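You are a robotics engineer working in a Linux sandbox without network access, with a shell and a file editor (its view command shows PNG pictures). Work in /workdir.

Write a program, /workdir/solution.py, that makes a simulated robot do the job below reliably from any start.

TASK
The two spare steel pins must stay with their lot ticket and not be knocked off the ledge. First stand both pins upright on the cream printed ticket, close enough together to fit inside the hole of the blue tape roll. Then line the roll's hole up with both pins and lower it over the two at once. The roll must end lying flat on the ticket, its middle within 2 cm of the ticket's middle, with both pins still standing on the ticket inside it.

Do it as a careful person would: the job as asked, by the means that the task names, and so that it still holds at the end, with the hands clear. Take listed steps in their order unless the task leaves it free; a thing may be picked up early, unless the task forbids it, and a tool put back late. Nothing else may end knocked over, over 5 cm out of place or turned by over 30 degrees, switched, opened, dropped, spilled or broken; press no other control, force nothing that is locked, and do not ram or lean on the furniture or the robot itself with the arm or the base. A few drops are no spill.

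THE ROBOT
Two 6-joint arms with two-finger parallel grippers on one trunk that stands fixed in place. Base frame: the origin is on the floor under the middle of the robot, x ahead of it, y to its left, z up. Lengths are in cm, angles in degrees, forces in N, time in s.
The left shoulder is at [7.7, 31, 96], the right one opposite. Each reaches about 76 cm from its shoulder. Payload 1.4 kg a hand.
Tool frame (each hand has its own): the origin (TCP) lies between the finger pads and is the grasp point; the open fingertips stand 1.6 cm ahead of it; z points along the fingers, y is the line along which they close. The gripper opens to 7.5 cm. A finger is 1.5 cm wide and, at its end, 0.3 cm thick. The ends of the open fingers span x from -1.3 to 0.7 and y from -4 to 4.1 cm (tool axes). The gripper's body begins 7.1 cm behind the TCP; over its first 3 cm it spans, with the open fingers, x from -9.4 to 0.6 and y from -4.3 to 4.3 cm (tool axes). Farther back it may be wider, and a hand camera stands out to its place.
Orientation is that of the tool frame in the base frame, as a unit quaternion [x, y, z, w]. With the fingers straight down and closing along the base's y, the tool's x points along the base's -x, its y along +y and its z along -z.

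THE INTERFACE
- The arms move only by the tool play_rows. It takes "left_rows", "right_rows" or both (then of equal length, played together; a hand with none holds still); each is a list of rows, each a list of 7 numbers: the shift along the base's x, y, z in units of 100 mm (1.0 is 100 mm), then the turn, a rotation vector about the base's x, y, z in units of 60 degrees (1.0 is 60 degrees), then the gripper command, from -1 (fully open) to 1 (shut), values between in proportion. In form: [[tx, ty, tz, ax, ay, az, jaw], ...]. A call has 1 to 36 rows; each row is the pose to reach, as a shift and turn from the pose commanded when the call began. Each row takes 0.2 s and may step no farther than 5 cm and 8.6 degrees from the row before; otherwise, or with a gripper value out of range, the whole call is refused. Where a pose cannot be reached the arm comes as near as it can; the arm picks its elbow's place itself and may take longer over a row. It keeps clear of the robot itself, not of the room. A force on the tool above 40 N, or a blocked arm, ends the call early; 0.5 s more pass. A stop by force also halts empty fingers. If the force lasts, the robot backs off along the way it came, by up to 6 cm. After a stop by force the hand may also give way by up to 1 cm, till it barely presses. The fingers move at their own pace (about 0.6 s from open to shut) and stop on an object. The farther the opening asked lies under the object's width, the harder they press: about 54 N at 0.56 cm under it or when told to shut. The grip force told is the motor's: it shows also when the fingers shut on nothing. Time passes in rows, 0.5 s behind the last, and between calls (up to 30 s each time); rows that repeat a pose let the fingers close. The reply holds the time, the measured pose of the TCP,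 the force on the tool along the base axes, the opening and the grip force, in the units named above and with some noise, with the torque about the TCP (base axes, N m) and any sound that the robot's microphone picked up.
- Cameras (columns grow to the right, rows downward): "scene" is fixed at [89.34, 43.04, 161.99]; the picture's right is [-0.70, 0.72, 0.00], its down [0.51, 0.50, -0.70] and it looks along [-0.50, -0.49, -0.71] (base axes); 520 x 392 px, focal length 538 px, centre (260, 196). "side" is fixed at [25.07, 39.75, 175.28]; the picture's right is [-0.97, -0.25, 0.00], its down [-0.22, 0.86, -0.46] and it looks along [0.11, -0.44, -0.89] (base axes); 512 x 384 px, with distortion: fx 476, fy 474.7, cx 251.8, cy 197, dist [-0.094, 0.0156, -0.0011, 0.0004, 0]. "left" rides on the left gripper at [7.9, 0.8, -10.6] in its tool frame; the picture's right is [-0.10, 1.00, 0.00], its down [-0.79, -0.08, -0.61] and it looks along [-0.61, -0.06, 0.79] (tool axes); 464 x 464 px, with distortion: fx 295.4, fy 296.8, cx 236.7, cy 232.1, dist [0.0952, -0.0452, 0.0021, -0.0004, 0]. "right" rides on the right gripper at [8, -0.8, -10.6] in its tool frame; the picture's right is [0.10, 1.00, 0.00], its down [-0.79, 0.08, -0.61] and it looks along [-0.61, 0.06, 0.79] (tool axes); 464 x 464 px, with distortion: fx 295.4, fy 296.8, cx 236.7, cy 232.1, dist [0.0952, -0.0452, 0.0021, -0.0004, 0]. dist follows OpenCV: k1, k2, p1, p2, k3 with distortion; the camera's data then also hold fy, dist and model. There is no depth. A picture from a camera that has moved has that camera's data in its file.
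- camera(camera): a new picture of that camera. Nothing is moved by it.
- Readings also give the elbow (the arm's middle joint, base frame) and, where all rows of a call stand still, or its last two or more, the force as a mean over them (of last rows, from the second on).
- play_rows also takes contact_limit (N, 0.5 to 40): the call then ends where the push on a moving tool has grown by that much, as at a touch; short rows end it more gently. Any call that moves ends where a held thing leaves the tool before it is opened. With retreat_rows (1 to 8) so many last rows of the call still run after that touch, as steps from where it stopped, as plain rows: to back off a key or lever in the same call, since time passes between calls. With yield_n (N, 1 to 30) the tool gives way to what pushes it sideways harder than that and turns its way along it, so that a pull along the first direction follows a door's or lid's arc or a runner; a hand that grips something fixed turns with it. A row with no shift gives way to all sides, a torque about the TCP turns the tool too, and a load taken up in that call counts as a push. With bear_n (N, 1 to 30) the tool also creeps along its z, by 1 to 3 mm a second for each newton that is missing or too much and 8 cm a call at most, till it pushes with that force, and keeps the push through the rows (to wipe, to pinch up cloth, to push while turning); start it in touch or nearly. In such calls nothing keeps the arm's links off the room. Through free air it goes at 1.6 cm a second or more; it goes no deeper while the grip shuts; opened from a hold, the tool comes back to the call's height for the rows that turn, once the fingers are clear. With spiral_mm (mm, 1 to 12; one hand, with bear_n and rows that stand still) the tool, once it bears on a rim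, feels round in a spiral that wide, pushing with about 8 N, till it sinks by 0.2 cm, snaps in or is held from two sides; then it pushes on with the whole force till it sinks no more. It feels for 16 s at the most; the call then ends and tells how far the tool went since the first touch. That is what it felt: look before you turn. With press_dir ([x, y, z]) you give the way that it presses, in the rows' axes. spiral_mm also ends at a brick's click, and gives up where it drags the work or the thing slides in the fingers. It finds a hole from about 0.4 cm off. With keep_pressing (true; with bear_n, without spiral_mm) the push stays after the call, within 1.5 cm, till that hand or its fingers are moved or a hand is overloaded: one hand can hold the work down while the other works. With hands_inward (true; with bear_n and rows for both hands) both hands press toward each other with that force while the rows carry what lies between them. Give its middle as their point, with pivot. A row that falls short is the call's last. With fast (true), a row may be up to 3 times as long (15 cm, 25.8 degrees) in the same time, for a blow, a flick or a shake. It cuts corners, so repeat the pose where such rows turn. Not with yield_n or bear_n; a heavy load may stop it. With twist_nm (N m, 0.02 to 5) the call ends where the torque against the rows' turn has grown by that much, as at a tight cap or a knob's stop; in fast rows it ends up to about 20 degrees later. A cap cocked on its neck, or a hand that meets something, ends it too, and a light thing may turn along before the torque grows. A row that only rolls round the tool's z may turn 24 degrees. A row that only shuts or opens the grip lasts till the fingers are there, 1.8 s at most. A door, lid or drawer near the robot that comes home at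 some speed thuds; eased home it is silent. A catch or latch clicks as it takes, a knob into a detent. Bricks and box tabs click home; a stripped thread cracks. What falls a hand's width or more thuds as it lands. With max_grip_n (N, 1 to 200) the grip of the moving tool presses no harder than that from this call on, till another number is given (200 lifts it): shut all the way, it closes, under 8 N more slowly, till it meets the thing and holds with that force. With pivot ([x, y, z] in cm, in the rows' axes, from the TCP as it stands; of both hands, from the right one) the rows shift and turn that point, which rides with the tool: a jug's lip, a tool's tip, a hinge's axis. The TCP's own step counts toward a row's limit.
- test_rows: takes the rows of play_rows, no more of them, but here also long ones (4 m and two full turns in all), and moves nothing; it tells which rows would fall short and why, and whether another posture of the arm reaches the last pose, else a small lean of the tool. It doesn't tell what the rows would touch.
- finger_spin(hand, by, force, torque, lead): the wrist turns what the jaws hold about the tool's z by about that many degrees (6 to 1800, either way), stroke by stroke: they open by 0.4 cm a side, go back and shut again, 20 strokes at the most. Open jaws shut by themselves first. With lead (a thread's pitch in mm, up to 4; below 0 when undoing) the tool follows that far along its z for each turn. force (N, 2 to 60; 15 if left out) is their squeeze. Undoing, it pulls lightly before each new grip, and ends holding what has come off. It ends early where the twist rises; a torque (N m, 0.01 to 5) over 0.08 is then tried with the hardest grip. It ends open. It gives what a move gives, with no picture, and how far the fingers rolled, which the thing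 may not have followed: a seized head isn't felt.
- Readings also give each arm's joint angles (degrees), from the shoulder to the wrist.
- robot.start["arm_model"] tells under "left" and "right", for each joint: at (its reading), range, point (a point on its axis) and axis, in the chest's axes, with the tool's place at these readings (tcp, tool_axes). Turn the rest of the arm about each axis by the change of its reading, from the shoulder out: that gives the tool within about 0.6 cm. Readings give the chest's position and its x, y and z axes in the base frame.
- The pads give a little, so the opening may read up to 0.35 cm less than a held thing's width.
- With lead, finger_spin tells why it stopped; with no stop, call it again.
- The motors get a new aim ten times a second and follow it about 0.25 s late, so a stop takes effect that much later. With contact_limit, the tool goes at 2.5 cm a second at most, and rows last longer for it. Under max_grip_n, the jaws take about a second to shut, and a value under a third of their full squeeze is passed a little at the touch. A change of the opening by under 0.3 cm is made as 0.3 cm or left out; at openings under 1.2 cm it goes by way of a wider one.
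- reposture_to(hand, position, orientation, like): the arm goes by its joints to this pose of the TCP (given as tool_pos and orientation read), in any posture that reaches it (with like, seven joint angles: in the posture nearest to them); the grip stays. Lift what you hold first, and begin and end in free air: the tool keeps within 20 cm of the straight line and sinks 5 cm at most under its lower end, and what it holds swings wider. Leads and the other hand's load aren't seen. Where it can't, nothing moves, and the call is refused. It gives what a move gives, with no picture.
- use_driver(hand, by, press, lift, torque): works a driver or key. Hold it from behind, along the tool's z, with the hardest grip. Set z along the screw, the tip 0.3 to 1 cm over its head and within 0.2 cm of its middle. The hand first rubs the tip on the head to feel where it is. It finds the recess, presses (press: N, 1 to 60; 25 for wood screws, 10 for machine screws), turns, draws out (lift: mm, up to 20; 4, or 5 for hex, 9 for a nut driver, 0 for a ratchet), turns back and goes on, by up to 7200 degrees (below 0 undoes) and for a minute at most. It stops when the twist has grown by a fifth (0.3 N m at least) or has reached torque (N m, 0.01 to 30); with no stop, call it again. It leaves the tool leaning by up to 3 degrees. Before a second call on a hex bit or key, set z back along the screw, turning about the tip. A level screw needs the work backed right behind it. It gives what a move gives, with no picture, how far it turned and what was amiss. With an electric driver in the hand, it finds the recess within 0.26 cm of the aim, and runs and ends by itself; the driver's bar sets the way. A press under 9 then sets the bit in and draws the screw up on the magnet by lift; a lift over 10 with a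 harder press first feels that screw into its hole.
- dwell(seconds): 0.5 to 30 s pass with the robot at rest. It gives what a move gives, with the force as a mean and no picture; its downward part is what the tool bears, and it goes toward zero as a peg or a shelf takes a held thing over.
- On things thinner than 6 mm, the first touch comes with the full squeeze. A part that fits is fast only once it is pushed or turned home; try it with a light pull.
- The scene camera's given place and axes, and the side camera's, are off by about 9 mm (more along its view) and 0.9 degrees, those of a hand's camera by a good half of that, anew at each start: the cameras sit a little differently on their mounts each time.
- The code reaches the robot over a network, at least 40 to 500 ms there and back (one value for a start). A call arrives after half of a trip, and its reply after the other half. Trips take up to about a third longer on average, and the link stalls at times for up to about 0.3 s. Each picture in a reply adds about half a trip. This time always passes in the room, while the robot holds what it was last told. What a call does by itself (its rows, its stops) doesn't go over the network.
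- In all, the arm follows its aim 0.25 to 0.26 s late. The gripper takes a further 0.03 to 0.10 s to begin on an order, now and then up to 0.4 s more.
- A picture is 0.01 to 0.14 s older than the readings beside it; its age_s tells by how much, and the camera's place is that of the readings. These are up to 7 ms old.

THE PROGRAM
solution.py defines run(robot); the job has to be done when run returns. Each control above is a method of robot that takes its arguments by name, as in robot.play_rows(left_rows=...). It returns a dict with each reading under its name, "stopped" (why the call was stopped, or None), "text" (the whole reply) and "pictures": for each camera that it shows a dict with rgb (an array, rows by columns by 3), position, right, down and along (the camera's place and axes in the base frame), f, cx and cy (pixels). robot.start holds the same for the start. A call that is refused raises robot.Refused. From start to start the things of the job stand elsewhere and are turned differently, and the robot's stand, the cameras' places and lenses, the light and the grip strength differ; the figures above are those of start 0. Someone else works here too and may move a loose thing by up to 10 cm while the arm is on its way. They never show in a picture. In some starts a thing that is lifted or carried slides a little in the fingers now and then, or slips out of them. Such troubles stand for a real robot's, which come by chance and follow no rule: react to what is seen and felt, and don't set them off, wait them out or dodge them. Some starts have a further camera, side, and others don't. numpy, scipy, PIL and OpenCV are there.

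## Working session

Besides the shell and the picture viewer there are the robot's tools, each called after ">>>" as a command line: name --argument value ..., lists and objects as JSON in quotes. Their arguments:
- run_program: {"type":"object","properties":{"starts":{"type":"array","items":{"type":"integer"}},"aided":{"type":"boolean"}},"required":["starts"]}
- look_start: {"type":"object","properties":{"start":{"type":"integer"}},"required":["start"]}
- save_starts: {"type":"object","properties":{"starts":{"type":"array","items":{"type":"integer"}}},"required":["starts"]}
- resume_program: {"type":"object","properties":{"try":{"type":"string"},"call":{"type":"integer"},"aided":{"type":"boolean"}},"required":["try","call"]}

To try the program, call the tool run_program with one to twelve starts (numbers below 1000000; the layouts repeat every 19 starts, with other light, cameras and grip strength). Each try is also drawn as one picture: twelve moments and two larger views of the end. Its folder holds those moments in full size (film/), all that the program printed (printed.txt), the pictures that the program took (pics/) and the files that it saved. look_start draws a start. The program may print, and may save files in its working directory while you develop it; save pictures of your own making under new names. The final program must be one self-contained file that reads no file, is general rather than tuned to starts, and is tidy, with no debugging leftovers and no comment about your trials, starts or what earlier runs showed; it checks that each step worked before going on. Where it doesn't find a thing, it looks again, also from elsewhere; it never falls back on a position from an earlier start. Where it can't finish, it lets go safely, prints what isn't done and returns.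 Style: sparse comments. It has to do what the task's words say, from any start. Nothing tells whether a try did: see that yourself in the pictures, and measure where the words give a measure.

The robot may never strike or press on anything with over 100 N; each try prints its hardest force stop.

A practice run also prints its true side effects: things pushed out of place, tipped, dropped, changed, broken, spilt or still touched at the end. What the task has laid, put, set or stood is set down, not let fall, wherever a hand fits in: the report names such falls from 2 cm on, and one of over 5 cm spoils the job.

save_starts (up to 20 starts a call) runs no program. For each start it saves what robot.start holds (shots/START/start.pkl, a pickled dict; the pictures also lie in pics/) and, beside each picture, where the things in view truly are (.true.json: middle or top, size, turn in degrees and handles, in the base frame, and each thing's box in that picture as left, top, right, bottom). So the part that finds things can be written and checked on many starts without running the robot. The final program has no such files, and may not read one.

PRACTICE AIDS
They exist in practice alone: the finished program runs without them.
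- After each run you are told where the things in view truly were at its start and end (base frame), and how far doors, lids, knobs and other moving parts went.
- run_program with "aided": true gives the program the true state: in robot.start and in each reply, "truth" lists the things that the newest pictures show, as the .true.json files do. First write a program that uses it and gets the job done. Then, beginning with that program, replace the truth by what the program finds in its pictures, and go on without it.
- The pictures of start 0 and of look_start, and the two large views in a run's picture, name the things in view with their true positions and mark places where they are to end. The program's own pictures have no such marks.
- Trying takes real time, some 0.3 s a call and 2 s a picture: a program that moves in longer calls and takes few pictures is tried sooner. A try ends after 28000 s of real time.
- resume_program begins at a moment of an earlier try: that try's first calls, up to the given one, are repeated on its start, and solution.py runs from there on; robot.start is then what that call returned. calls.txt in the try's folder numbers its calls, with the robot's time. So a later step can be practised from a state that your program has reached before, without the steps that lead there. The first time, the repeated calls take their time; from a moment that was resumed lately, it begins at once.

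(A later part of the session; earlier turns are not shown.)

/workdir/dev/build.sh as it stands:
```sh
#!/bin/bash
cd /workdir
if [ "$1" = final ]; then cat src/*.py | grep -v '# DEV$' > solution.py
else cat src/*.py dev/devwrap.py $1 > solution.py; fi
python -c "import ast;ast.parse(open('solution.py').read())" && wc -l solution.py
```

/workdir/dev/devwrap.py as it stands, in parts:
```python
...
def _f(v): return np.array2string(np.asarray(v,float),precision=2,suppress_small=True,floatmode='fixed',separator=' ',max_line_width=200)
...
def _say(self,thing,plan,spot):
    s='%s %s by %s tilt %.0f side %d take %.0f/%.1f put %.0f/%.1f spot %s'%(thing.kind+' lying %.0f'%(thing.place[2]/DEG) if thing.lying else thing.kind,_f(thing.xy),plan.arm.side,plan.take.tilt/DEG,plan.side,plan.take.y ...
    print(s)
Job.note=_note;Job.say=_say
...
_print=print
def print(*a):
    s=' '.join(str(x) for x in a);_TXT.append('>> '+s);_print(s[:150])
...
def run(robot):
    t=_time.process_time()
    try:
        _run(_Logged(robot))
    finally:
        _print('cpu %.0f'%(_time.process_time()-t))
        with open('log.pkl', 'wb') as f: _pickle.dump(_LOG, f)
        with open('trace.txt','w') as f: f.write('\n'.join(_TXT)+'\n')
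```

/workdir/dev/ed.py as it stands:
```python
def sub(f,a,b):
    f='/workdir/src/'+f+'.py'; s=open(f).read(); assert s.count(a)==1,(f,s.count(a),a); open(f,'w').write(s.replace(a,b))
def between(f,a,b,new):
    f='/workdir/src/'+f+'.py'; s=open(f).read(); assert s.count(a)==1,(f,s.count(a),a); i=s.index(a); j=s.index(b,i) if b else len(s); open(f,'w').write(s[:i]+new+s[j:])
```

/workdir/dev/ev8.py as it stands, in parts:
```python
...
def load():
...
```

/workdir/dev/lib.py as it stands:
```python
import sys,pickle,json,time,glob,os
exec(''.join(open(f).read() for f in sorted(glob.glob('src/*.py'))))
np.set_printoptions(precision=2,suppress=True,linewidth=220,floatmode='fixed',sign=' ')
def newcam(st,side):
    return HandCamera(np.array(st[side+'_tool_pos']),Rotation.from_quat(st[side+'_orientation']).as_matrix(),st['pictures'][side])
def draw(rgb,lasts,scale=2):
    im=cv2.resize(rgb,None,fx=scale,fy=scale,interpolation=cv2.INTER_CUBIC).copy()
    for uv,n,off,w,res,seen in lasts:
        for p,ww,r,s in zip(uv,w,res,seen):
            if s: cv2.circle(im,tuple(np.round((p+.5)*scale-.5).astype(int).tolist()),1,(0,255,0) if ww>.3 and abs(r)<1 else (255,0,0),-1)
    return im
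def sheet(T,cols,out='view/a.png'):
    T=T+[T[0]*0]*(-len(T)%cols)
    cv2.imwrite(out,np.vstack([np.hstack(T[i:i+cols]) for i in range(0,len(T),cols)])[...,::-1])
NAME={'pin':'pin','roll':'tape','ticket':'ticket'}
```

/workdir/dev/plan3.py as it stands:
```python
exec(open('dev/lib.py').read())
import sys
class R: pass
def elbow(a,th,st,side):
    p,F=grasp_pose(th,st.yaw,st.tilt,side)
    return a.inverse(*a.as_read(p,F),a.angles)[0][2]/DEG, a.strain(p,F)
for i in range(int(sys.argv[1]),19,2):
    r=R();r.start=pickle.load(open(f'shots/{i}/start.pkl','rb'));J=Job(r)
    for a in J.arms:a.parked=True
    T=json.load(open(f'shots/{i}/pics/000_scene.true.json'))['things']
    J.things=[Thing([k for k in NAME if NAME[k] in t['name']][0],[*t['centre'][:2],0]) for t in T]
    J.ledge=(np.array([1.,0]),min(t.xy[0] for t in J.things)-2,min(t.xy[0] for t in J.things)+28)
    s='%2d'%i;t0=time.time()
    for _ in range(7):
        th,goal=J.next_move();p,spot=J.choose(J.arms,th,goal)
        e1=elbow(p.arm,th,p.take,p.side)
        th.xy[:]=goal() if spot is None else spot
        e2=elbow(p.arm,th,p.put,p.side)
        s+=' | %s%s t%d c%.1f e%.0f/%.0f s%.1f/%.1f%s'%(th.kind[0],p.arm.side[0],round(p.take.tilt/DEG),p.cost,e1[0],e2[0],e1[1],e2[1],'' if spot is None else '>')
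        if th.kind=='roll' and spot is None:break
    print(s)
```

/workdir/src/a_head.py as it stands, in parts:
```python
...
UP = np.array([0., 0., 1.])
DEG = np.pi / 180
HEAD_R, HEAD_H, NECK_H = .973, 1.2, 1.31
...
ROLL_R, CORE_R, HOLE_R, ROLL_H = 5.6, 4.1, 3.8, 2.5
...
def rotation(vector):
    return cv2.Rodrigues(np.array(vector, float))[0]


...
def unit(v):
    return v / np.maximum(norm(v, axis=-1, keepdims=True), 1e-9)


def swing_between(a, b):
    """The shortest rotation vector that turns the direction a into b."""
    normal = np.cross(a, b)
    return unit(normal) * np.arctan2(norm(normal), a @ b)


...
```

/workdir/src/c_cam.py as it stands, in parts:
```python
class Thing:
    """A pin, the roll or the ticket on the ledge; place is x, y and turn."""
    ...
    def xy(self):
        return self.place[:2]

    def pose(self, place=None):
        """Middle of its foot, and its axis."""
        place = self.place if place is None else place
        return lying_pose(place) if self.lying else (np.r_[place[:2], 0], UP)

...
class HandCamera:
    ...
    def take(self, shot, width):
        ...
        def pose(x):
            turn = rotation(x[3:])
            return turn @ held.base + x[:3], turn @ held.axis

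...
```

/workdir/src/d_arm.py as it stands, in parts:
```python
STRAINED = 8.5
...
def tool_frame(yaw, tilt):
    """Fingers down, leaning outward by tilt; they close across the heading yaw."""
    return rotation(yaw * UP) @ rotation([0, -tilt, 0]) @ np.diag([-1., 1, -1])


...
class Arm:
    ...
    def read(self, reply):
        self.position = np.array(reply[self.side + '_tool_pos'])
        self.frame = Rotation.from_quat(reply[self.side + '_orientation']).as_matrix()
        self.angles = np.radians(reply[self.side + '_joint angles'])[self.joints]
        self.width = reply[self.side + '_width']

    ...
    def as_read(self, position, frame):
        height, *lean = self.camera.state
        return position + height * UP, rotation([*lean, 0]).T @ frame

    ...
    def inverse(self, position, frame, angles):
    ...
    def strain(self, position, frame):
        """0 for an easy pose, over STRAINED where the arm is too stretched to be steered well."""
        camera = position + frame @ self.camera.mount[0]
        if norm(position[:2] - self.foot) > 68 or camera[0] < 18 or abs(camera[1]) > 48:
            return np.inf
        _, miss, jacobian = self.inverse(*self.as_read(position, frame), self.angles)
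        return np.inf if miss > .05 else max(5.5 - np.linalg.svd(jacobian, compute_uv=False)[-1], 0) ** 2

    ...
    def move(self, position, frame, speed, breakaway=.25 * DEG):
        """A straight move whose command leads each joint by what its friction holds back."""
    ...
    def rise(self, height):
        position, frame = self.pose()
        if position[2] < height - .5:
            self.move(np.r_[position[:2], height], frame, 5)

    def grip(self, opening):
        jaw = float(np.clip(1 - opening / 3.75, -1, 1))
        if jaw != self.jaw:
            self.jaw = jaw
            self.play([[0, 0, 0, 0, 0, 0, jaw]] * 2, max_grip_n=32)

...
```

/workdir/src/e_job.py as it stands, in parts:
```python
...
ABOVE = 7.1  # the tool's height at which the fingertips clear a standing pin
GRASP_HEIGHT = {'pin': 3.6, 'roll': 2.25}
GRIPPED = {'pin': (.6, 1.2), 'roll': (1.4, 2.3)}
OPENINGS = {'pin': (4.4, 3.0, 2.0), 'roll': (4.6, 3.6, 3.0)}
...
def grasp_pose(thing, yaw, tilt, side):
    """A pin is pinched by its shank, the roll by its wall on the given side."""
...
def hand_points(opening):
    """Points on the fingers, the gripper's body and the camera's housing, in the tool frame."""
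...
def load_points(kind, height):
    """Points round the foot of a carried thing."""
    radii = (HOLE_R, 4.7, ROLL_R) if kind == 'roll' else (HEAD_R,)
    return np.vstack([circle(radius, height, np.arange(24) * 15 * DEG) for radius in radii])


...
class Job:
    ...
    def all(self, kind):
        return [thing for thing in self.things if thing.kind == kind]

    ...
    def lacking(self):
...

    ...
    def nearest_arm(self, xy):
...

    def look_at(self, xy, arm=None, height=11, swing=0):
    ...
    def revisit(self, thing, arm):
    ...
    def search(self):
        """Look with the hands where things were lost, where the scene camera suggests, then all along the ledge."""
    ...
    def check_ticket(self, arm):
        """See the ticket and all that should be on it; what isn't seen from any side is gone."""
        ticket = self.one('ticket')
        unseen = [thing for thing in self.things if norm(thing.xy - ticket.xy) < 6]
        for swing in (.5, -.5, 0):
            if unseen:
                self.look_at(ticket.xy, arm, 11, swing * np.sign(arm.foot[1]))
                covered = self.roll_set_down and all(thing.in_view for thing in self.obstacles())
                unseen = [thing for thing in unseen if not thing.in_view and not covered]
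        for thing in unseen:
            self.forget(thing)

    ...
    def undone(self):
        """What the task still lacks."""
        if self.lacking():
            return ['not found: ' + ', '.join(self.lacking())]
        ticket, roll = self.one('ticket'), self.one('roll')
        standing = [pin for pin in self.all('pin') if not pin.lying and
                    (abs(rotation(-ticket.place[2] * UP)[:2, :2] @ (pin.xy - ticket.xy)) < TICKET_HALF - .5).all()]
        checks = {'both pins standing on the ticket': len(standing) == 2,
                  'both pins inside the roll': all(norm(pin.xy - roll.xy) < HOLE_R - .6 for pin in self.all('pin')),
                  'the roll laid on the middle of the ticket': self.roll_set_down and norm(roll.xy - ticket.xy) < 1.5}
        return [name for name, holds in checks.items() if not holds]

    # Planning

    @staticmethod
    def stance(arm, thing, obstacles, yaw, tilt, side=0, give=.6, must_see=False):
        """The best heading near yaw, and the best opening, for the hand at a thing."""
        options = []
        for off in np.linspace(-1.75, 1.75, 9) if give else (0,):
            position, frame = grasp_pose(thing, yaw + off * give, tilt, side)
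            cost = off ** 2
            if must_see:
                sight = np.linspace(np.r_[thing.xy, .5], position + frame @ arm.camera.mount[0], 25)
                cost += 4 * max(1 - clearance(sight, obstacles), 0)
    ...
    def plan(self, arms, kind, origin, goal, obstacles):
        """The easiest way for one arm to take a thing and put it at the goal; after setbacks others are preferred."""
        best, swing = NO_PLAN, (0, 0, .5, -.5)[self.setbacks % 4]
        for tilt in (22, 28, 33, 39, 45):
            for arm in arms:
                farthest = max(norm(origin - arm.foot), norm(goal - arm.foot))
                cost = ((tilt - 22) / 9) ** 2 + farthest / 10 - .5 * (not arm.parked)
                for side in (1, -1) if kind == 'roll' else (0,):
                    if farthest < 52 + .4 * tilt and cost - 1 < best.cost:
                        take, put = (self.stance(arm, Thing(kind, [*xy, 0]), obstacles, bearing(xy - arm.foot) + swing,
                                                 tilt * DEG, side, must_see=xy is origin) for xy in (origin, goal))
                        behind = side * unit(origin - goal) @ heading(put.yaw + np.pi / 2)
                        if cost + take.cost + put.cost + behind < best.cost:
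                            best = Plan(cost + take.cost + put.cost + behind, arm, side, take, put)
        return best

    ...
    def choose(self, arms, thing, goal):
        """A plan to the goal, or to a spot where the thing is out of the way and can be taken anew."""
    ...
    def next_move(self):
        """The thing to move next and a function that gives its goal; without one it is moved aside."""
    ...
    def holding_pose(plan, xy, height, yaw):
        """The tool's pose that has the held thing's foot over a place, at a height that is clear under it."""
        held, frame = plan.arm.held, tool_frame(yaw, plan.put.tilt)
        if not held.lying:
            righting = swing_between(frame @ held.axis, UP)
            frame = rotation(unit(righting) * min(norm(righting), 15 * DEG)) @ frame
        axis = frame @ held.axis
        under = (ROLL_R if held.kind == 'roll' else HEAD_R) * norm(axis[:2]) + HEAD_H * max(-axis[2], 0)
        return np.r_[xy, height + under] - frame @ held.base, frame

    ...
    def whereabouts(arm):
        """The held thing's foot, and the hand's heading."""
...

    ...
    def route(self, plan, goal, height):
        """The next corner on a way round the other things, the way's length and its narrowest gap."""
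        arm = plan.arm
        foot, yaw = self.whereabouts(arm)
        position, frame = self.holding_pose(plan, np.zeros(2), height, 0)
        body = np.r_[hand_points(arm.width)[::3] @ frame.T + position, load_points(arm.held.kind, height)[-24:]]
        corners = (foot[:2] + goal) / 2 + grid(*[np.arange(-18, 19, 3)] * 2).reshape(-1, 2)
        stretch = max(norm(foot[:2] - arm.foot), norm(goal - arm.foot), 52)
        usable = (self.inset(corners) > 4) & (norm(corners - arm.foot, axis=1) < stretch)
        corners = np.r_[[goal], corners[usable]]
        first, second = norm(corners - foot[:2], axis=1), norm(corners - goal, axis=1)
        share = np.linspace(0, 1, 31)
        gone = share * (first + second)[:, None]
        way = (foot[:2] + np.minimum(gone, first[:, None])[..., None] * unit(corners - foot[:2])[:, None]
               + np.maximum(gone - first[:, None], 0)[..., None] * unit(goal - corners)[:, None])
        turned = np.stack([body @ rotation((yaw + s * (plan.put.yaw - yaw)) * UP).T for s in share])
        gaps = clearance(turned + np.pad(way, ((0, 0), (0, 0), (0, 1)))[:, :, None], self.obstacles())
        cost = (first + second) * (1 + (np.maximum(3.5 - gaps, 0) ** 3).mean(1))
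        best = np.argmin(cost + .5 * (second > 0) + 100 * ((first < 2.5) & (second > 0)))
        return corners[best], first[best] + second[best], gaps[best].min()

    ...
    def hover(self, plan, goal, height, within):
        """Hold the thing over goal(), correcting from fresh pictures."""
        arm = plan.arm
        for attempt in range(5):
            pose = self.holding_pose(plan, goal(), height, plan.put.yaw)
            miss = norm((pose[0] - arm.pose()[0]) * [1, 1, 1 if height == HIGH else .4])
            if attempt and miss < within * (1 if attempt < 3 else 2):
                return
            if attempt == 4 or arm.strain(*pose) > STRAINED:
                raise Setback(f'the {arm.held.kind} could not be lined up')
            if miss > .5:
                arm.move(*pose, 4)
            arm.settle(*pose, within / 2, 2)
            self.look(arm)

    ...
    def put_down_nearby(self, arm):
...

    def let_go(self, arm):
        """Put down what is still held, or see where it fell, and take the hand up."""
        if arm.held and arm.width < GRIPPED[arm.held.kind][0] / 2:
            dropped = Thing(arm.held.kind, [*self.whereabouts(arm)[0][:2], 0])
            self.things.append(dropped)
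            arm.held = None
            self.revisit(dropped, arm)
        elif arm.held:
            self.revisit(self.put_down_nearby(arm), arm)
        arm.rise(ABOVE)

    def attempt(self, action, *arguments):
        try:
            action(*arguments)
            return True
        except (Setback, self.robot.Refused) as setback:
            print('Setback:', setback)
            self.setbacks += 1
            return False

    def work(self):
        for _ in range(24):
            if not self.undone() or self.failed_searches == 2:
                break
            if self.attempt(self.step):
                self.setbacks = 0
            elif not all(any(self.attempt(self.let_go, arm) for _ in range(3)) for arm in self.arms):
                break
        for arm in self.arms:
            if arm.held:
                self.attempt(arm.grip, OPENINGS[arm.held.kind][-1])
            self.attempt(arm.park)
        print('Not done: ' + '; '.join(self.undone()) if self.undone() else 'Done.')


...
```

```bash
cd /workdir && python - <<'E'
exec(open('dev/ed.py').read())
sub('d_arm',"""            self.move(np.r_[position[:2], height], frame, 5)
""","""            position[2] = height
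            if self.strain(position, frame) > STRAINED:  # leaning outward gives a stretched arm some slack
                frame = rotation(10 * DEG * np.cross([*unit(position[:2] - self.foot), 0], UP)) @ frame
            self.move(position, frame, 5)
""")
sub('e_job',"""                cost = ((tilt - 22) / 9) ** 2 + farthest / 10 - .5 * (not arm.parked)
""","""                cost = ((tilt - 22) / 9) ** 2 + farthest / 10 - .5 * (not arm.parked)
                cost += max(norm(goal - arm.foot) - EASY_REACH, 0)
""")
sub('e_job',"""GRASP_HEIGHT = {""","""EASY_REACH = 57  # leaves enough in reserve to straighten a thing that turns in the fingers
GRASP_HEIGHT = {""")
between('e_job',"        held, frame = plan.arm.held, tool_frame(yaw, plan.put.tilt)","    @staticmethod\n    def whereabouts",'''        held, planned = plan.arm.held, tool_frame(yaw, plan.put.tilt)
        righting = swing_between(planned @ held.axis, UP) * (not held.lying)
        for most in (15 * DEG, 5 * DEG, 0):
            frame = rotation(unit(righting) * min(norm(righting), most)) @ planned
            axis = frame @ held.axis
            under = (ROLL_R if held.kind == 'roll' else HEAD_R) * norm(axis[:2]) + HEAD_H * max(-axis[2], 0)
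            position = np.r_[xy, height + under] - frame @ held.base
            if plan.arm.strain(position, frame) < STRAINED:
                break
        return position, frame

''')
sub('e_job',"""            if attempt == 4 or arm.strain(*pose) > STRAINED:
""","""            if attempt == 4 or arm.strain(*pose) > STRAINED or pose[1][2] @ arm.held.axis < np.cos(7 * DEG):
""")
sub('e_job',"""        position, frame = self.holding_pose(plan, np.zeros(2), height, 0)
        body = np.r_[hand_points(arm.width)[::3] @ frame.T + position, load_points(arm.held.kind, height)[-24:]]
""","""        position, frame = self.holding_pose(plan, foot[:2], height, yaw)
        hand = hand_points(arm.width)[::3] @ frame.T + position - [*foot[:2], 0]
        body = np.r_[hand, load_points(arm.held.kind, height)[-24:]]
""")
sub('e_job',"""body @ rotation((yaw + s * (plan.put.yaw - yaw)) * UP).T for s in share""","""body @ rotation(s * (plan.put.yaw - yaw) * UP).T for s in share""")
sub('e_job',"""        for swing in (.5, -.5, 0):
            if unseen:
                self.look_at(ticket.xy, arm, 11, swing * np.sign(arm.foot[1]))
""","""        nearest = self.nearest_arm(ticket.xy)
        for viewer, swing in ((arm, .5), (nearest, -.5), (nearest, 0), (nearest, .8)):
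            if unseen:
                self.look_at(ticket.xy, viewer, 11, swing * np.sign(viewer.foot[1]))
""")
sub('e_job',"""            return ['not found: ' + ', '.join(self.lacking())]
""","""            return [f'finding the {kind}' for kind in self.lacking()] + ['pins and roll in place on the ticket']
""")
between('e_job',"    def let_go(self, arm):","    def attempt(",'''    def let_go(self, arm, at_once):
        """Put down what is still held, see where it has got to, and take the hand up."""
        held = arm.held
        if held and (at_once or arm.width < GRIPPED[held.kind][0] / 2):
            loose = Thing(held.kind, [*self.whereabouts(arm)[0][:2], 0])
            self.things.append(loose)
            arm.held = None
            if at_once:
                arm.grip(OPENINGS[held.kind][-1])
            self.revisit(loose, arm)
        elif held:
            self.revisit(self.put_down_nearby(arm), arm)
        arm.rise(ABOVE)

    def free_hand(self, arm):
        return any(self.attempt(self.let_go, arm, tries >= 3) for tries in range(5))

''')
sub('e_job',"""            elif not all(any(self.attempt(self.let_go, arm) for _ in range(3)) for arm in self.arms):
                break
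        for arm in self.arms:
            if arm.held:
                self.attempt(arm.grip, OPENINGS[arm.held.kind][-1])
            self.attempt(arm.park)
""","""            elif not all([self.free_hand(arm) for arm in self.arms]):
                break
        for arm in self.arms:
            self.attempt(arm.park)
""")
E
dev/build.sh; (python dev/plan3.py 0 > /tmp/p0 & python dev/plan3.py 1 > /tmp/p1; wait; cat /tmp/p0 /tmp/p1 | sort -n | sed -E 's/ s[0-9.]+\/[0-9.]+//g')
```

```text
1443 solution.py
 0 | pl t22 c5.1 e113/77 | pr t22 c5.2 e103/73 | rr t28 c5.5 e66/78
 1 | pl t22 c4.9 e127/86 | pl t28 c5.9 e72/105 | rr t22 c4.3 e71/68> | rl t22 c4.9 e68/91
 2 | pr t39 c12.3 e67/72 | pr t28 c6.5 e116/63 | rr t33 c8.4 e141/66
 3 | pl t28 c6.1 e132/67 | pr t28 c6.1 e137/66 | rr t28 c6.6 e86/64
 4 | pl t22 c5.3 e104/69 | pl t28 c6.4 e63/92 | rr t22 c4.7 e68/93> | rl t22 c4.8 e72/75
 5 | pl t28 c6.6 e130/62 | pl t28 c5.9 e72/76 | rr t22 c3.8 e97/90> | rl t28 c5.4 e87/69
 6 | pl t22 c5.1 e105/77 | pl t22 c5.2 e72/89 | rr t22 c3.9 e87/84> | rl t28 c5.2 e74/93
 7 | pl t28 c5.9 e102/71 | pr t28 c6.1 e125/67 | rr t28 c6.9 e138/65
 8 | pl t22 c4.9 e116/86 | pl t33 c7.6 e63/112 | rr t22 c4.2 e128/88> | rl t22 c5.0 e66/91
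 9 | pl t22 c4.9 e130/86 | pl t22 c4.6 e103/97 | rr t22 c3.7 e111/95> | rl t22 c4.4 e89/91
10 | pl t28 c6.6 e84/62 | pr t33 c7.8 e131/70 | rr t33 c9.0 e69/67
11 | pl t22 c4.9 e118/83 | pl t28 c6.0 e69/103 | rl t33 c9.0 e55/105
12 | pl t22 c5.2 e119/71 | pl t33 c8.0 e61/101 | rr t22 c4.2 e71/79> | rl t22 c4.7 e79/77
13 | pl t33 c7.2 e70/96 | pr t28 c5.9 e120/74 | rr t28 c5.6 e105/66
14 | pl t22 c5.3 e69/112 | pr t22 c5.6 e114/64 | rr t28 c5.5 e121/70
15 | pl t22 c4.9 e129/85 | pr t22 c5.0 e119/80 | rr t22 c4.8 e80/74
16 | pl t22 c5.0 e98/80 | pl t22 c4.7 e100/91 | rr t22 c4.2 e71/74> | rl t22 c4.7 e74/86
17 | pl t33 c8.7 e125/66 | pl t28 c6.0 e111/70 | rl t33 c8.0 e59/73
18 | pl t22 c4.6 e132/96 | pl t22 c4.3 e112/105 | rl t33 c7.6 e61/115
```

```bash
cd /workdir && cat > dev/x_stretch.py <<'E'

EASY_REACH=99
_choose=Job.choose;_n=[0]
def _choose2(self,arms,thing,goal):
    plan,spot=_choose(self,arms,thing,goal)
    if thing.kind=='roll' and spot is None and len(arms)==1 and _n[0]<1:
        _n[0]+=1
        plan=plan._replace(take=plan.take._replace(tilt=plan.take.tilt-13*DEG))
    return plan,spot
Job.choose=_choose2
E
dev/build.sh dev/x_stretch.py
```

```text
1453 solution.py
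```

>>> run_program --starts '[80,61,10,2]' --aided true

```text
start 80: the program ran to its end; ended at 335 s after 156 calls; force stops 0; side effects: none; picture: runs/023_start80/film.png
truly, at the start (base frame, cm): spare jack pin middle [41.5, 5.3, 77.7], turned -169.0 degrees; lot ticket middle [53.5, 10.9, 75.5], turned 20.0 degrees; spare jack pin middle [38.0, -16.6, 77.7], turned 112.0 degrees; masking tape middle [56.2, -10.3, 76.7], turned -80.0 degrees
truly, at the end (base frame, cm): spare jack pin middle [60.7, 10.8, 77.8], turned -155.0 degrees; lot ticket middle [59.7, 9.6, 75.5], turned 21.0 degrees; spare jack pin middle [58.9, 8.4, 77.8], turned 131.0 degrees; masking tape middle [59.9, 9.7, 76.8], turned -25.0 degrees
pin [41.20  4.45] by left tilt 22 side 0 take -36/4.4 put -21/4.4 spot 
pin [ 37.23 -17.95] by left tilt 28 side 0 take -57/4.4 put -38/2.0 spot 
roll [ 55.84 -11.35] by left tilt 26 side 1 take -25/4.6 put 9/3.0 spot 
Setback: a pose was out of reach
roll [ 56.38 -10.79] by right tilt 28 side 1 take 21/4.6 put 38/4.6 spot [45.00  0.00]
roll [44.21  0.07] by left tilt 28 side 1 take -38/4.6 put 8/3.0 spot 
Done.
cpu 65

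start 61: the program ran to its end; ended at 277 s after 152 calls; force stops 0; side effects: none; picture: runs/023_start61/film.png
truly, at the start (base frame, cm): spare jack pin middle [41.5, 5.3, 77.7], turned -169.0 degrees; lot ticket middle [53.5, 10.9, 75.5], turned 20.0 degrees; spare jack pin middle [38.0, -16.6, 77.7], turned 112.0 degrees; masking tape middle [56.2, -10.3, 76.7], turned -80.0 degrees
truly, at the end (base frame, cm): spare jack pin middle [54.3, 12.2, 77.8], turned -155.0 degrees; lot ticket middle [53.5, 10.9, 75.5], turned 20.0 degrees; spare jack pin middle [53.0, 9.7, 77.8], turned 149.0 degrees; masking tape middle [53.7, 11.1, 76.8], turned -15.0 degrees
pin [41.16  4.38] by left tilt 22 side 0 take -36/4.4 put -21/4.4 spot 
pin [ 37.18 -17.91] by left tilt 28 side 0 take -57/4.4 put -24/2.0 spot 
Setback: the pin is sliding out of the fingers
pin [42.00 -9.55] by left tilt 22 side 0 take -48/4.4 put -24/2.0 spot 
roll [ 56.46 -10.76] by right tilt 26 side 1 take 21/4.6 put 55/3.6 spot 
Setback: the roll could not be lined up
roll [55.10 -0.02] by left tilt 28 side 1 take -16/4.6 put 22/3.0 spot 
Done.
cpu 64

start 10: the program ran to its end; ended at 253 s after 123 calls; force stops 0; side effects: none; picture: runs/023_start10/film.png
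truly, at the start (base frame, cm): spare jack pin middle [55.5, 14.7, 77.7], turned -128.0 degrees; lot ticket middle [55.3, 2.4, 75.5], turned 5.0 degrees; spare jack pin middle [42.4, -17.1, 77.7], turned -175.0 degrees; masking tape middle [61.6, -14.7, 76.7], turned -37.0 degrees
truly, at the end (base frame, cm): spare jack pin middle [56.7, 3.0, 77.8], turned -140.0 degrees; lot ticket middle [55.3, 2.4, 75.5], turned 5.0 degrees; spare jack pin middle [54.0, 1.8, 77.8], turned -162.0 degrees; masking tape middle [55.3, 2.3, 76.8], turned -25.0 degrees
pin [55.61 13.79] by left tilt 28 side 0 take -18/4.4 put -29/4.4 spot 
pin [ 42.43 -16.93] by right tilt 28 side 0 take 20/4.4 put 33/4.4 spot 
roll [ 61.96 -14.88] by right tilt 20 side 1 take 15/4.6 put 33/3.6 spot 
Setback: a pose was out of reach
roll [ 62.11 -14.32] by right tilt 33 side 1 take 16/4.6 put 33/3.6 spot 
Done.
cpu 51

start 2: the program ran to its end; ended at 241 s after 140 calls; force stops 0; side effects: none; picture: runs/023_start2/film.png
truly, at the start (base frame, cm): spare jack pin middle [50.8, 10.9, 77.7], turned -91.0 degrees; lot ticket middle [58.1, -4.1, 75.5], turned 53.0 degrees; spare jack pin middle [46.5, -19.3, 77.7], turned -131.0 degrees; masking tape middle [40.2, -29.5, 76.7], turned 93.0 degrees
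truly, at the end (base frame, cm): spare jack pin middle [59.1, -3.0, 77.8], turned -107.0 degrees; lot ticket middle [58.1, -4.1, 75.5], turned 53.0 degrees; spare jack pin middle [57.0, -5.2, 77.8], turned -122.0 degrees; masking tape middle [58.3, -4.1, 76.8], turned 142.0 degrees
pin [50.36 11.51] by right tilt 33 side 0 take 43/4.4 put 28/4.4 spot 
pin [ 46.75 -19.12] by right tilt 28 side 0 take 15/4.4 put 26/4.4 spot 
roll [ 40.42 -29.55] by right tilt 15 side 1 take 1/4.6 put 42/3.6 spot 
Setback: the roll is not where it was
roll [ 47.61 -28.91] by right tilt 28 side 1 take 1/4.6 put 42/3.6 spot 
Setback: stopped in row 10 (right hand): the held thing left the tool; the commanded pose is now the measured one
roll [ 53.89 -22.33] by right tilt 28 side 1 take 38/4.6 put 55/3.0 spot 
Done.
cpu 60
```

```bash
cd /workdir && dev/build.sh && cat > dev/plan4.py <<'E'
exec(open('dev/lib.py').read())
class R: pass
def elbow(a,th,st,side):
    p,F=grasp_pose(th,st.yaw,st.tilt,side)
    return a.inverse(*a.as_read(p,F),a.angles)[0][2]/DEG, a.strain(p,F)
for tk,ro in (((62,0),(52,-20)),((64,0),(52,-20)),((66,0),(52,-20)),((50,10),(66,-3)),((36,0),(52,-20)),((55,42),(45,-44))):
    r=R();r.start=pickle.load(open(f'shots/10/start.pkl','rb'));J=Job(r)
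    for a in J.arms:a.parked=True
    J.things=[Thing('ticket',[*tk,0]),Thing('roll',[*ro,0]),Thing('pin',[42,22,0]),Thing('pin',[40,-12,0])]
    J.ledge=(np.array([1.,0]),33,70)
    s=str(tk)
    try:
      for _ in range(7):
        th,goal=J.next_move();p,spot=J.choose(J.arms,th,goal)
        e1=elbow(p.arm,th,p.take,p.side)
        th.xy[:]=goal() if spot is None else spot
        e2=elbow(p.arm,th,p.put,p.side)
        s+=' | %s%s t%d c%.1f e%.0f/%.0f%s'%(th.kind[0],p.arm.side[0],round(p.take.tilt/DEG),p.cost,e1[0],e2[0],'' if spot is None else '>')
        if th.kind=='roll' and spot is None:break
    except Setback as e: s+=' '+str(e)
    print(s)
E
python dev/plan4.py
```

```text
1443 solution.py
(62, 0) | pr t45 c20.5 e144/60 | pl t39 c15.3 e142/60 | rr t39 c19.6 e115/56
(64, 0) | pr t45 c25.5 e144/49 | pl t45 c19.7 e148/64 | rr t45 c23.3 e122/60
(66, 0) | pr t22 c4.2 e118/109> no way to move the pin
(50, 10) | pl t22 c5.0 e122/81 | pl t28 c5.8 e75/101 | rr t45 c13.6 e57/132> | rl t22 c4.7 e77/87
(36, 0) | pr t22 c4.4 e118/102 | pl t22 c5.8 e122/106 | rr t22 c4.3 e91/106
(55, 42) | pl t22 c5.2 e122/72 | pl t28 c5.8 e75/95 | rr t22 c4.0 e109/88> | rl t22 c4.7 e88/79
```

```bash
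cd /workdir && python - <<'E'
s=open('dev/devwrap.py').read()
s=s.replace("'' if spot is None else _f(spot))\n    print(s)","'' if spot is None else _f(spot))\n    _TXT.append('>> '+s)")
s=s.replace("        _print('cpu %.0f'%(_time.process_time()-t))\n","")
open('dev/devwrap.py','w').write(s)
E
dev/build.sh
```

```text
1442 solution.py
```

>>> run_program --starts '[86,87,88,89,90,91,92,93,94,95,96,97]'

```text
start 86: the program ran to its end; ended at 249 s after 126 calls; force stops 0; side effects: none; picture: runs/024_start86/film.png
truly, at the start (base frame, cm): spare jack pin middle [55.5, 14.7, 77.7], turned -128.0 degrees; lot ticket middle [55.3, 2.4, 75.5], turned 5.0 degrees; spare jack pin middle [42.4, -17.1, 77.7], turned -175.0 degrees; masking tape middle [61.6, -14.7, 76.7], turned -37.0 degrees
truly, at the end (base frame, cm): spare jack pin middle [56.3, 3.4, 77.8], turned -138.0 degrees; lot ticket middle [55.3, 2.4, 75.5], turned 5.0 degrees; spare jack pin middle [54.3, 1.3, 77.8], turned -162.0 degrees; masking tape middle [55.3, 2.5, 76.8], turned -13.0 degrees
Done.

start 87: the program ran to its end; ended at 319 s after 148 calls; force stops 0; side effects: none; picture: runs/024_start87/film.png
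truly, at the start (base frame, cm): spare jack pin middle [41.5, 15.0, 77.7], turned 144.0 degrees; lot ticket middle [50.9, 13.1, 75.5], turned -61.0 degrees; spare jack pin middle [52.5, 0.0, 77.7], turned -154.0 degrees; masking tape middle [45.5, -16.8, 76.7], turned -170.0 degrees
truly, at the end (base frame, cm): spare jack pin middle [52.3, 12.3, 77.8], turned 147.0 degrees; lot ticket middle [50.9, 13.1, 75.5], turned -61.0 degrees; spare jack pin middle [49.7, 13.8, 77.8], turned -142.0 degrees; masking tape middle [50.9, 12.9, 76.8], turned -145.0 degrees
Setback: the roll is sliding out of the fingers
Done.

start 88: the program ran to its end; ended at 263 s after 146 calls; force stops 0; side effects: none; picture: runs/024_start88/film.png
truly, at the start (base frame, cm): spare jack pin middle [41.2, 15.8, 77.7], turned -170.0 degrees; lot ticket middle [55.1, 17.3, 75.5], turned 143.0 degrees; spare jack pin middle [39.2, -19.1, 77.7], turned -127.0 degrees; masking tape middle [57.1, -19.1, 76.7], turned 9.0 degrees
truly, at the end (base frame, cm): spare jack pin middle [56.6, 16.9, 77.8], turned -163.0 degrees; lot ticket middle [55.1, 17.3, 75.5], turned 143.0 degrees; spare jack pin middle [53.7, 17.6, 77.8], turned -87.0 degrees; masking tape middle [55.2, 17.3, 76.8], turned 59.0 degrees
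Setback: the roll is not where it was
Done.

start 89: the program ran to its end; ended at 303 s after 156 calls; force stops 0; side effects: none; picture: runs/024_start89/film.png
truly, at the start (base frame, cm): spare jack pin middle [58.0, 5.6, 77.7], turned -113.0 degrees; lot ticket middle [49.6, 5.0, 75.5], turned 18.0 degrees; spare jack pin middle [45.0, -18.6, 77.7], turned -118.0 degrees; masking tape middle [51.0, -37.8, 76.7], turned -70.0 degrees
truly, at the end (base frame, cm): spare jack pin middle [50.9, 5.9, 77.8], turned -116.0 degrees; lot ticket middle [49.6, 5.0, 75.5], turned 18.0 degrees; spare jack pin middle [48.5, 4.1, 77.8], turned -95.0 degrees; masking tape middle [49.8, 4.9, 76.8], turned -25.0 degrees
Setback: the pin is sliding out of the fingers
Setback: the roll is not where it was
Setback: the roll is sliding out of the fingers
Done.

start 90: the program ran to its end; ended at 206 s after 108 calls; force stops 0; side effects: none; picture: runs/024_start90/film.png
truly, at the start (base frame, cm): spare jack pin middle [57.1, 16.9, 77.7], turned -60.0 degrees; lot ticket middle [41.8, 11.9, 75.5], turned -176.0 degrees; spare jack pin middle [38.6, -7.4, 77.7], turned -177.0 degrees; masking tape middle [46.0, -27.0, 76.7], turned 44.0 degrees
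truly, at the end (base frame, cm): spare jack pin middle [42.7, 13.0, 77.8], turned -70.0 degrees; lot ticket middle [41.8, 11.9, 75.5], turned -176.0 degrees; spare jack pin middle [40.6, 10.8, 77.8], turned -161.0 degrees; masking tape middle [41.7, 11.9, 76.8], turned 86.0 degrees
Done.

start 91: the program ran to its end; ended at 206 s after 105 calls; force stops 0; side effects: none; picture: runs/024_start91/film.png
truly, at the start (base frame, cm): spare jack pin middle [38.8, 19.6, 77.7], turned 68.0 degrees; lot ticket middle [45.9, 2.6, 75.5], turned -177.0 degrees; spare jack pin middle [41.6, -17.1, 77.7], turned 73.0 degrees; masking tape middle [55.1, -19.8, 76.7], turned 16.0 degrees
truly, at the end (base frame, cm): spare jack pin middle [47.2, 3.3, 77.8], turned 54.0 degrees; lot ticket middle [45.9, 2.6, 75.5], turned -177.0 degrees; spare jack pin middle [44.7, 2.3, 77.8], turned 93.0 degrees; masking tape middle [45.9, 2.7, 76.8], turned 46.0 degrees
Done.

start 92: the program ran to its end; ended at 265 s after 128 calls; force stops 0; side effects: none; picture: runs/024_start92/film.png
truly, at the start (base frame, cm): spare jack pin middle [50.6, 37.5, 77.7], turned -69.0 degrees; lot ticket middle [54.6, 28.4, 75.5], turned 73.0 degrees; spare jack pin middle [40.3, 1.6, 77.7], turned -44.0 degrees; masking tape middle [56.0, -14.7, 76.7], turned -72.0 degrees
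truly, at the end (base frame, cm): spare jack pin middle [56.3, 28.2, 77.8], turned -80.0 degrees; lot ticket middle [54.6, 28.4, 75.5], turned 73.0 degrees; spare jack pin middle [53.1, 28.7, 77.8], turned -6.0 degrees; masking tape middle [54.5, 28.6, 76.8], turned -28.0 degrees; right-foot black outsole middle [51.0, -70.7, 75.9], turned 0.0 degrees
Done.

start 93: the program ran to its end; ended at 227 s after 111 calls; force stops 0; side effects: none; picture: runs/024_start93/film.png
truly, at the start (base frame, cm): spare jack pin middle [44.6, 16.4, 77.7], turned 4.0 degrees; lot ticket middle [60.3, 13.4, 75.5], turned 74.0 degrees; spare jack pin middle [39.9, 2.7, 77.7], turned -130.0 degrees; masking tape middle [53.9, -7.2, 76.7], turned 175.0 degrees
truly, at the end (base frame, cm): spare jack pin middle [61.9, 12.9, 77.8], turned 6.0 degrees; lot ticket middle [60.3, 13.4, 75.5], turned 74.0 degrees; spare jack pin middle [59.0, 13.8, 77.8], turned -110.0 degrees; masking tape middle [60.3, 13.4, 76.8], turned -169.0 degrees
Done.

start 94: the program ran to its end; ended at 214 s after 111 calls; force stops 0; side effects: none; picture: runs/024_start94/film.png
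truly, at the start (base frame, cm): spare jack pin middle [34.7, 13.8, 77.7], turned -178.0 degrees; lot ticket middle [48.6, 17.6, 75.5], turned 38.0 degrees; spare jack pin middle [34.3, 1.1, 77.7], turned -146.0 degrees; masking tape middle [46.3, -14.8, 76.7], turned 174.0 degrees
truly, at the end (base frame, cm): spare jack pin middle [49.9, 17.0, 77.8], turned -165.0 degrees; lot ticket middle [48.6, 17.6, 75.5], turned 38.0 degrees; spare jack pin middle [47.2, 18.2, 77.8], turned -117.0 degrees; masking tape middle [48.5, 17.5, 76.8], turned -170.0 degrees
Done.

start 95: the program ran to its end; ended at 221 s after 111 calls; force stops 0; side effects: none; picture: runs/024_start95/film.png
truly, at the start (base frame, cm): spare jack pin middle [43.1, 14.2, 77.7], turned 0.0 degrees; lot ticket middle [48.2, 2.7, 75.5], turned 26.0 degrees; spare jack pin middle [45.5, -11.9, 77.7], turned 63.0 degrees; masking tape middle [60.9, -18.9, 76.7], turned 70.0 degrees
truly, at the end (base frame, cm): spare jack pin middle [49.4, 3.6, 77.8], turned -8.0 degrees; lot ticket middle [48.2, 2.7, 75.5], turned 26.0 degrees; spare jack pin middle [46.9, 1.7, 77.8], turned 77.0 degrees; masking tape middle [48.3, 2.7, 76.8], turned 95.0 degrees
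Done.

start 96: the program ran to its end; ended at 272 s after 136 calls; force stops 0; side effects: none; picture: runs/024_start96/film.png
truly, at the start (base frame, cm): spare jack pin middle [41.1, 31.1, 77.7], turned 89.0 degrees; lot ticket middle [52.9, 25.7, 75.5], turned -165.0 degrees; spare jack pin middle [49.1, -3.9, 77.7], turned -19.0 degrees; masking tape middle [57.3, -19.9, 76.7], turned -48.0 degrees
truly, at the end (base frame, cm): spare jack pin middle [54.6, 25.5, 77.8], turned 82.0 degrees; lot ticket middle [52.9, 25.7, 75.5], turned -165.0 degrees; spare jack pin middle [51.5, 26.0, 77.8], turned 8.0 degrees; masking tape middle [53.2, 25.7, 76.8], turned -13.0 degrees
Setback: the roll is not where it was
Done.

start 97: the program ran to its end; ended at 235 s after 131 calls; force stops 0; side effects: none; picture: runs/024_start97/film.png
truly, at the start (base frame, cm): spare jack pin middle [50.8, 10.9, 77.7], turned -91.0 degrees; lot ticket middle [58.1, -4.1, 75.5], turned 53.0 degrees; spare jack pin middle [46.5, -19.3, 77.7], turned -131.0 degrees; masking tape middle [40.2, -29.5, 76.7], turned 93.0 degrees
truly, at the end (base frame, cm): spare jack pin middle [59.4, -3.3, 77.8], turned -108.0 degrees; lot ticket middle [58.1, -4.1, 75.5], turned 53.0 degrees; spare jack pin middle [56.9, -4.7, 77.8], turned -126.0 degrees; masking tape middle [58.2, -3.9, 76.8], turned 130.0 degrees
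Setback: the pin is sliding out of the fingers
Done.
```

```bash
cd /workdir && cat > dev/stats.py <<'E'
import re,glob,sys,numpy as np
for f in sorted(sum((glob.glob(f'runs/{r}_*/trace.txt') for r in sys.argv[1:]),[])):
    L=[l for l in open(f) if l.startswith(('#','>>'))]
    n=lambda k:sum(k in l for l in L)
    hs=[float(re.search(r'held\[(.*?)\]',l)[1].split()[2]) for l in L if 'lower_over_pins/hover' in l]
    hq=[float(re.search(r' q(\d\.\d+)',l)[1]) for l in L if 'held[' in l]
    print(f[5:-10],'search',n('look_for'),'check',n('check_ticket'),'rev',n('revisit'),'hovP',n('stand_on_ticket/hover'),'hovR',' '.join('%.1f'%h for h in hs),'minq %.2f'%min(hq))
E
python dev/stats.py 017 018 024
```

```text
017_start50 search 4 check 3 rev 0 hovP 2 hovR 5.8 5.5 3.0 0.9 minq 0.68
017_start51 search 3 check 3 rev 0 hovP 3 hovR 5.7 5.8 3.1 0.8 minq 0.80
017_start52 search 3 check 3 rev 0 hovP 2 hovR 5.6 5.5 5.6 2.9 0.7 minq 0.73
017_start53 search 5 check 4 rev 0 hovP 3 hovR 5.8 5.6 5.6 2.8 0.9 0.5 minq 0.59
017_start54 search 3 check 3 rev 0 hovP 2 hovR 5.5 5.9 3.0 0.5 minq 0.83
017_start55 search 3 check 3 rev 0 hovP 2 hovR 5.5 6.1 5.7 2.7 0.7 minq 0.82
017_start56 search 4 check 3 rev 0 hovP 4 hovR 5.6 5.6 5.8 5.5 2.9 0.7 minq 0.74
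017_start57 search 2 check 2 rev 0 hovP 1 hovR 5.4 5.4 5.6 3.2 2.9 0.6 minq 0.77
017_start58 search 4 check 3 rev 0 hovP 2 hovR 5.7 5.6 3.0 0.9 minq 0.57
017_start59 search 4 check 5 rev 0 hovP 4 hovR 5.8 5.7 2.7 0.8 minq 0.72
017_start60 search 5 check 3 rev 0 hovP 3 hovR 5.4 5.7 5.8 5.6 3.1 1.0 minq 0.70
017_start61 search 3 check 5 rev 0 hovP 3 hovR 5.5 5.6 2.7 0.5 minq 0.81
018_start62 search 3 check 3 rev 6 hovP 4 hovR 5.6 6.0 5.8 3.0 0.7 minq 0.78
018_start63 search 3 check 3 rev 4 hovP 2 hovR 5.7 6.1 5.8 2.4 0.8 0.6 minq 0.71
018_start64 search 3 check 3 rev 3 hovP 4 hovR 5.5 5.6 5.7 2.8 0.9 minq 0.77
018_start65 search 3 check 3 rev 3 hovP 2 hovR 5.7 5.8 5.3 5.6 2.9 0.9 minq 0.74
018_start66 search 4 check 3 rev 4 hovP 3 hovR 5.6 5.5 2.8 0.8 minq 0.77
018_start67 search 3 check 3 rev 6 hovP 2 hovR 5.5 5.7 4.7 5.7 2.8 0.5 minq 0.80
018_start68 search 3 check 3 rev 5 hovP 3 hovR 5.6 5.8 5.6 2.9 0.8 minq 0.85
018_start69 search 4 check 3 rev 5 hovP 2 hovR 5.6 5.5 5.7 2.8 0.8 minq 0.63
018_start70 search 4 check 4 rev 2 hovP 3 hovR 5.6 5.7 2.6 0.7 minq 0.75
018_start71 search 4 check 4 rev 4 hovP 3 hovR 5.5 5.5 5.6 2.5 2.9 0.6 0.7 minq 0.79
018_start72 search 2 check 4 rev 3 hovP 3 hovR 5.8 5.6 3.0 0.3 0.7 minq 0.56
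018_start73 search 3 check 3 rev 6 hovP 2 hovR 5.8 5.6 6.0 3.1 0.9 minq 0.80
024_start86 search 3 check 3 rev 3 hovP 3 hovR 5.5 5.7 5.3 5.9 2.8 0.6 0.9 0.4 minq 0.76
024_start87 search 3 check 3 rev 5 hovP 2 hovR 5.7 5.8 5.7 3.0 0.6 minq 0.86
024_start88 search 4 check 3 rev 4 hovP 2 hovR 5.7 5.7 5.5 2.7 0.6 0.7 minq 0.78
024_start89 search 3 check 3 rev 5 hovP 3 hovR 5.7 5.7 2.5 2.8 0.7 minq 0.76
024_start90 search 3 check 3 rev 2 hovP 2 hovR 5.8 5.5 2.8 0.8 minq 0.80
024_start91 search 4 check 4 rev 3 hovP 2 hovR 5.4 5.4 5.4 3.1 0.7 minq 0.49
024_start92 search 3 check 3 rev 5 hovP 3 hovR 5.8 5.6 3.0 0.7 minq 0.66
024_start93 search 3 check 3 rev 2 hovP 4 hovR 5.7 6.0 2.8 0.7 0.4 0.9 minq 0.75
024_start94 search 4 check 3 rev 2 hovP 3 hovR 5.6 5.7 5.7 2.9 0.9 minq 0.83
024_start95 search 2 check 3 rev 3 hovP 4 hovR 5.6 5.7 5.7 2.8 3.1 2.9 0.8 minq 0.76
024_start96 search 4 check 3 rev 4 hovP 3 hovR 5.6 5.7 3.0 0.7 minq 0.79
024_start97 search 4 check 3 rev 4 hovP 2 hovR 5.6 5.5 3.0 0.4 1.0 minq 0.79
```

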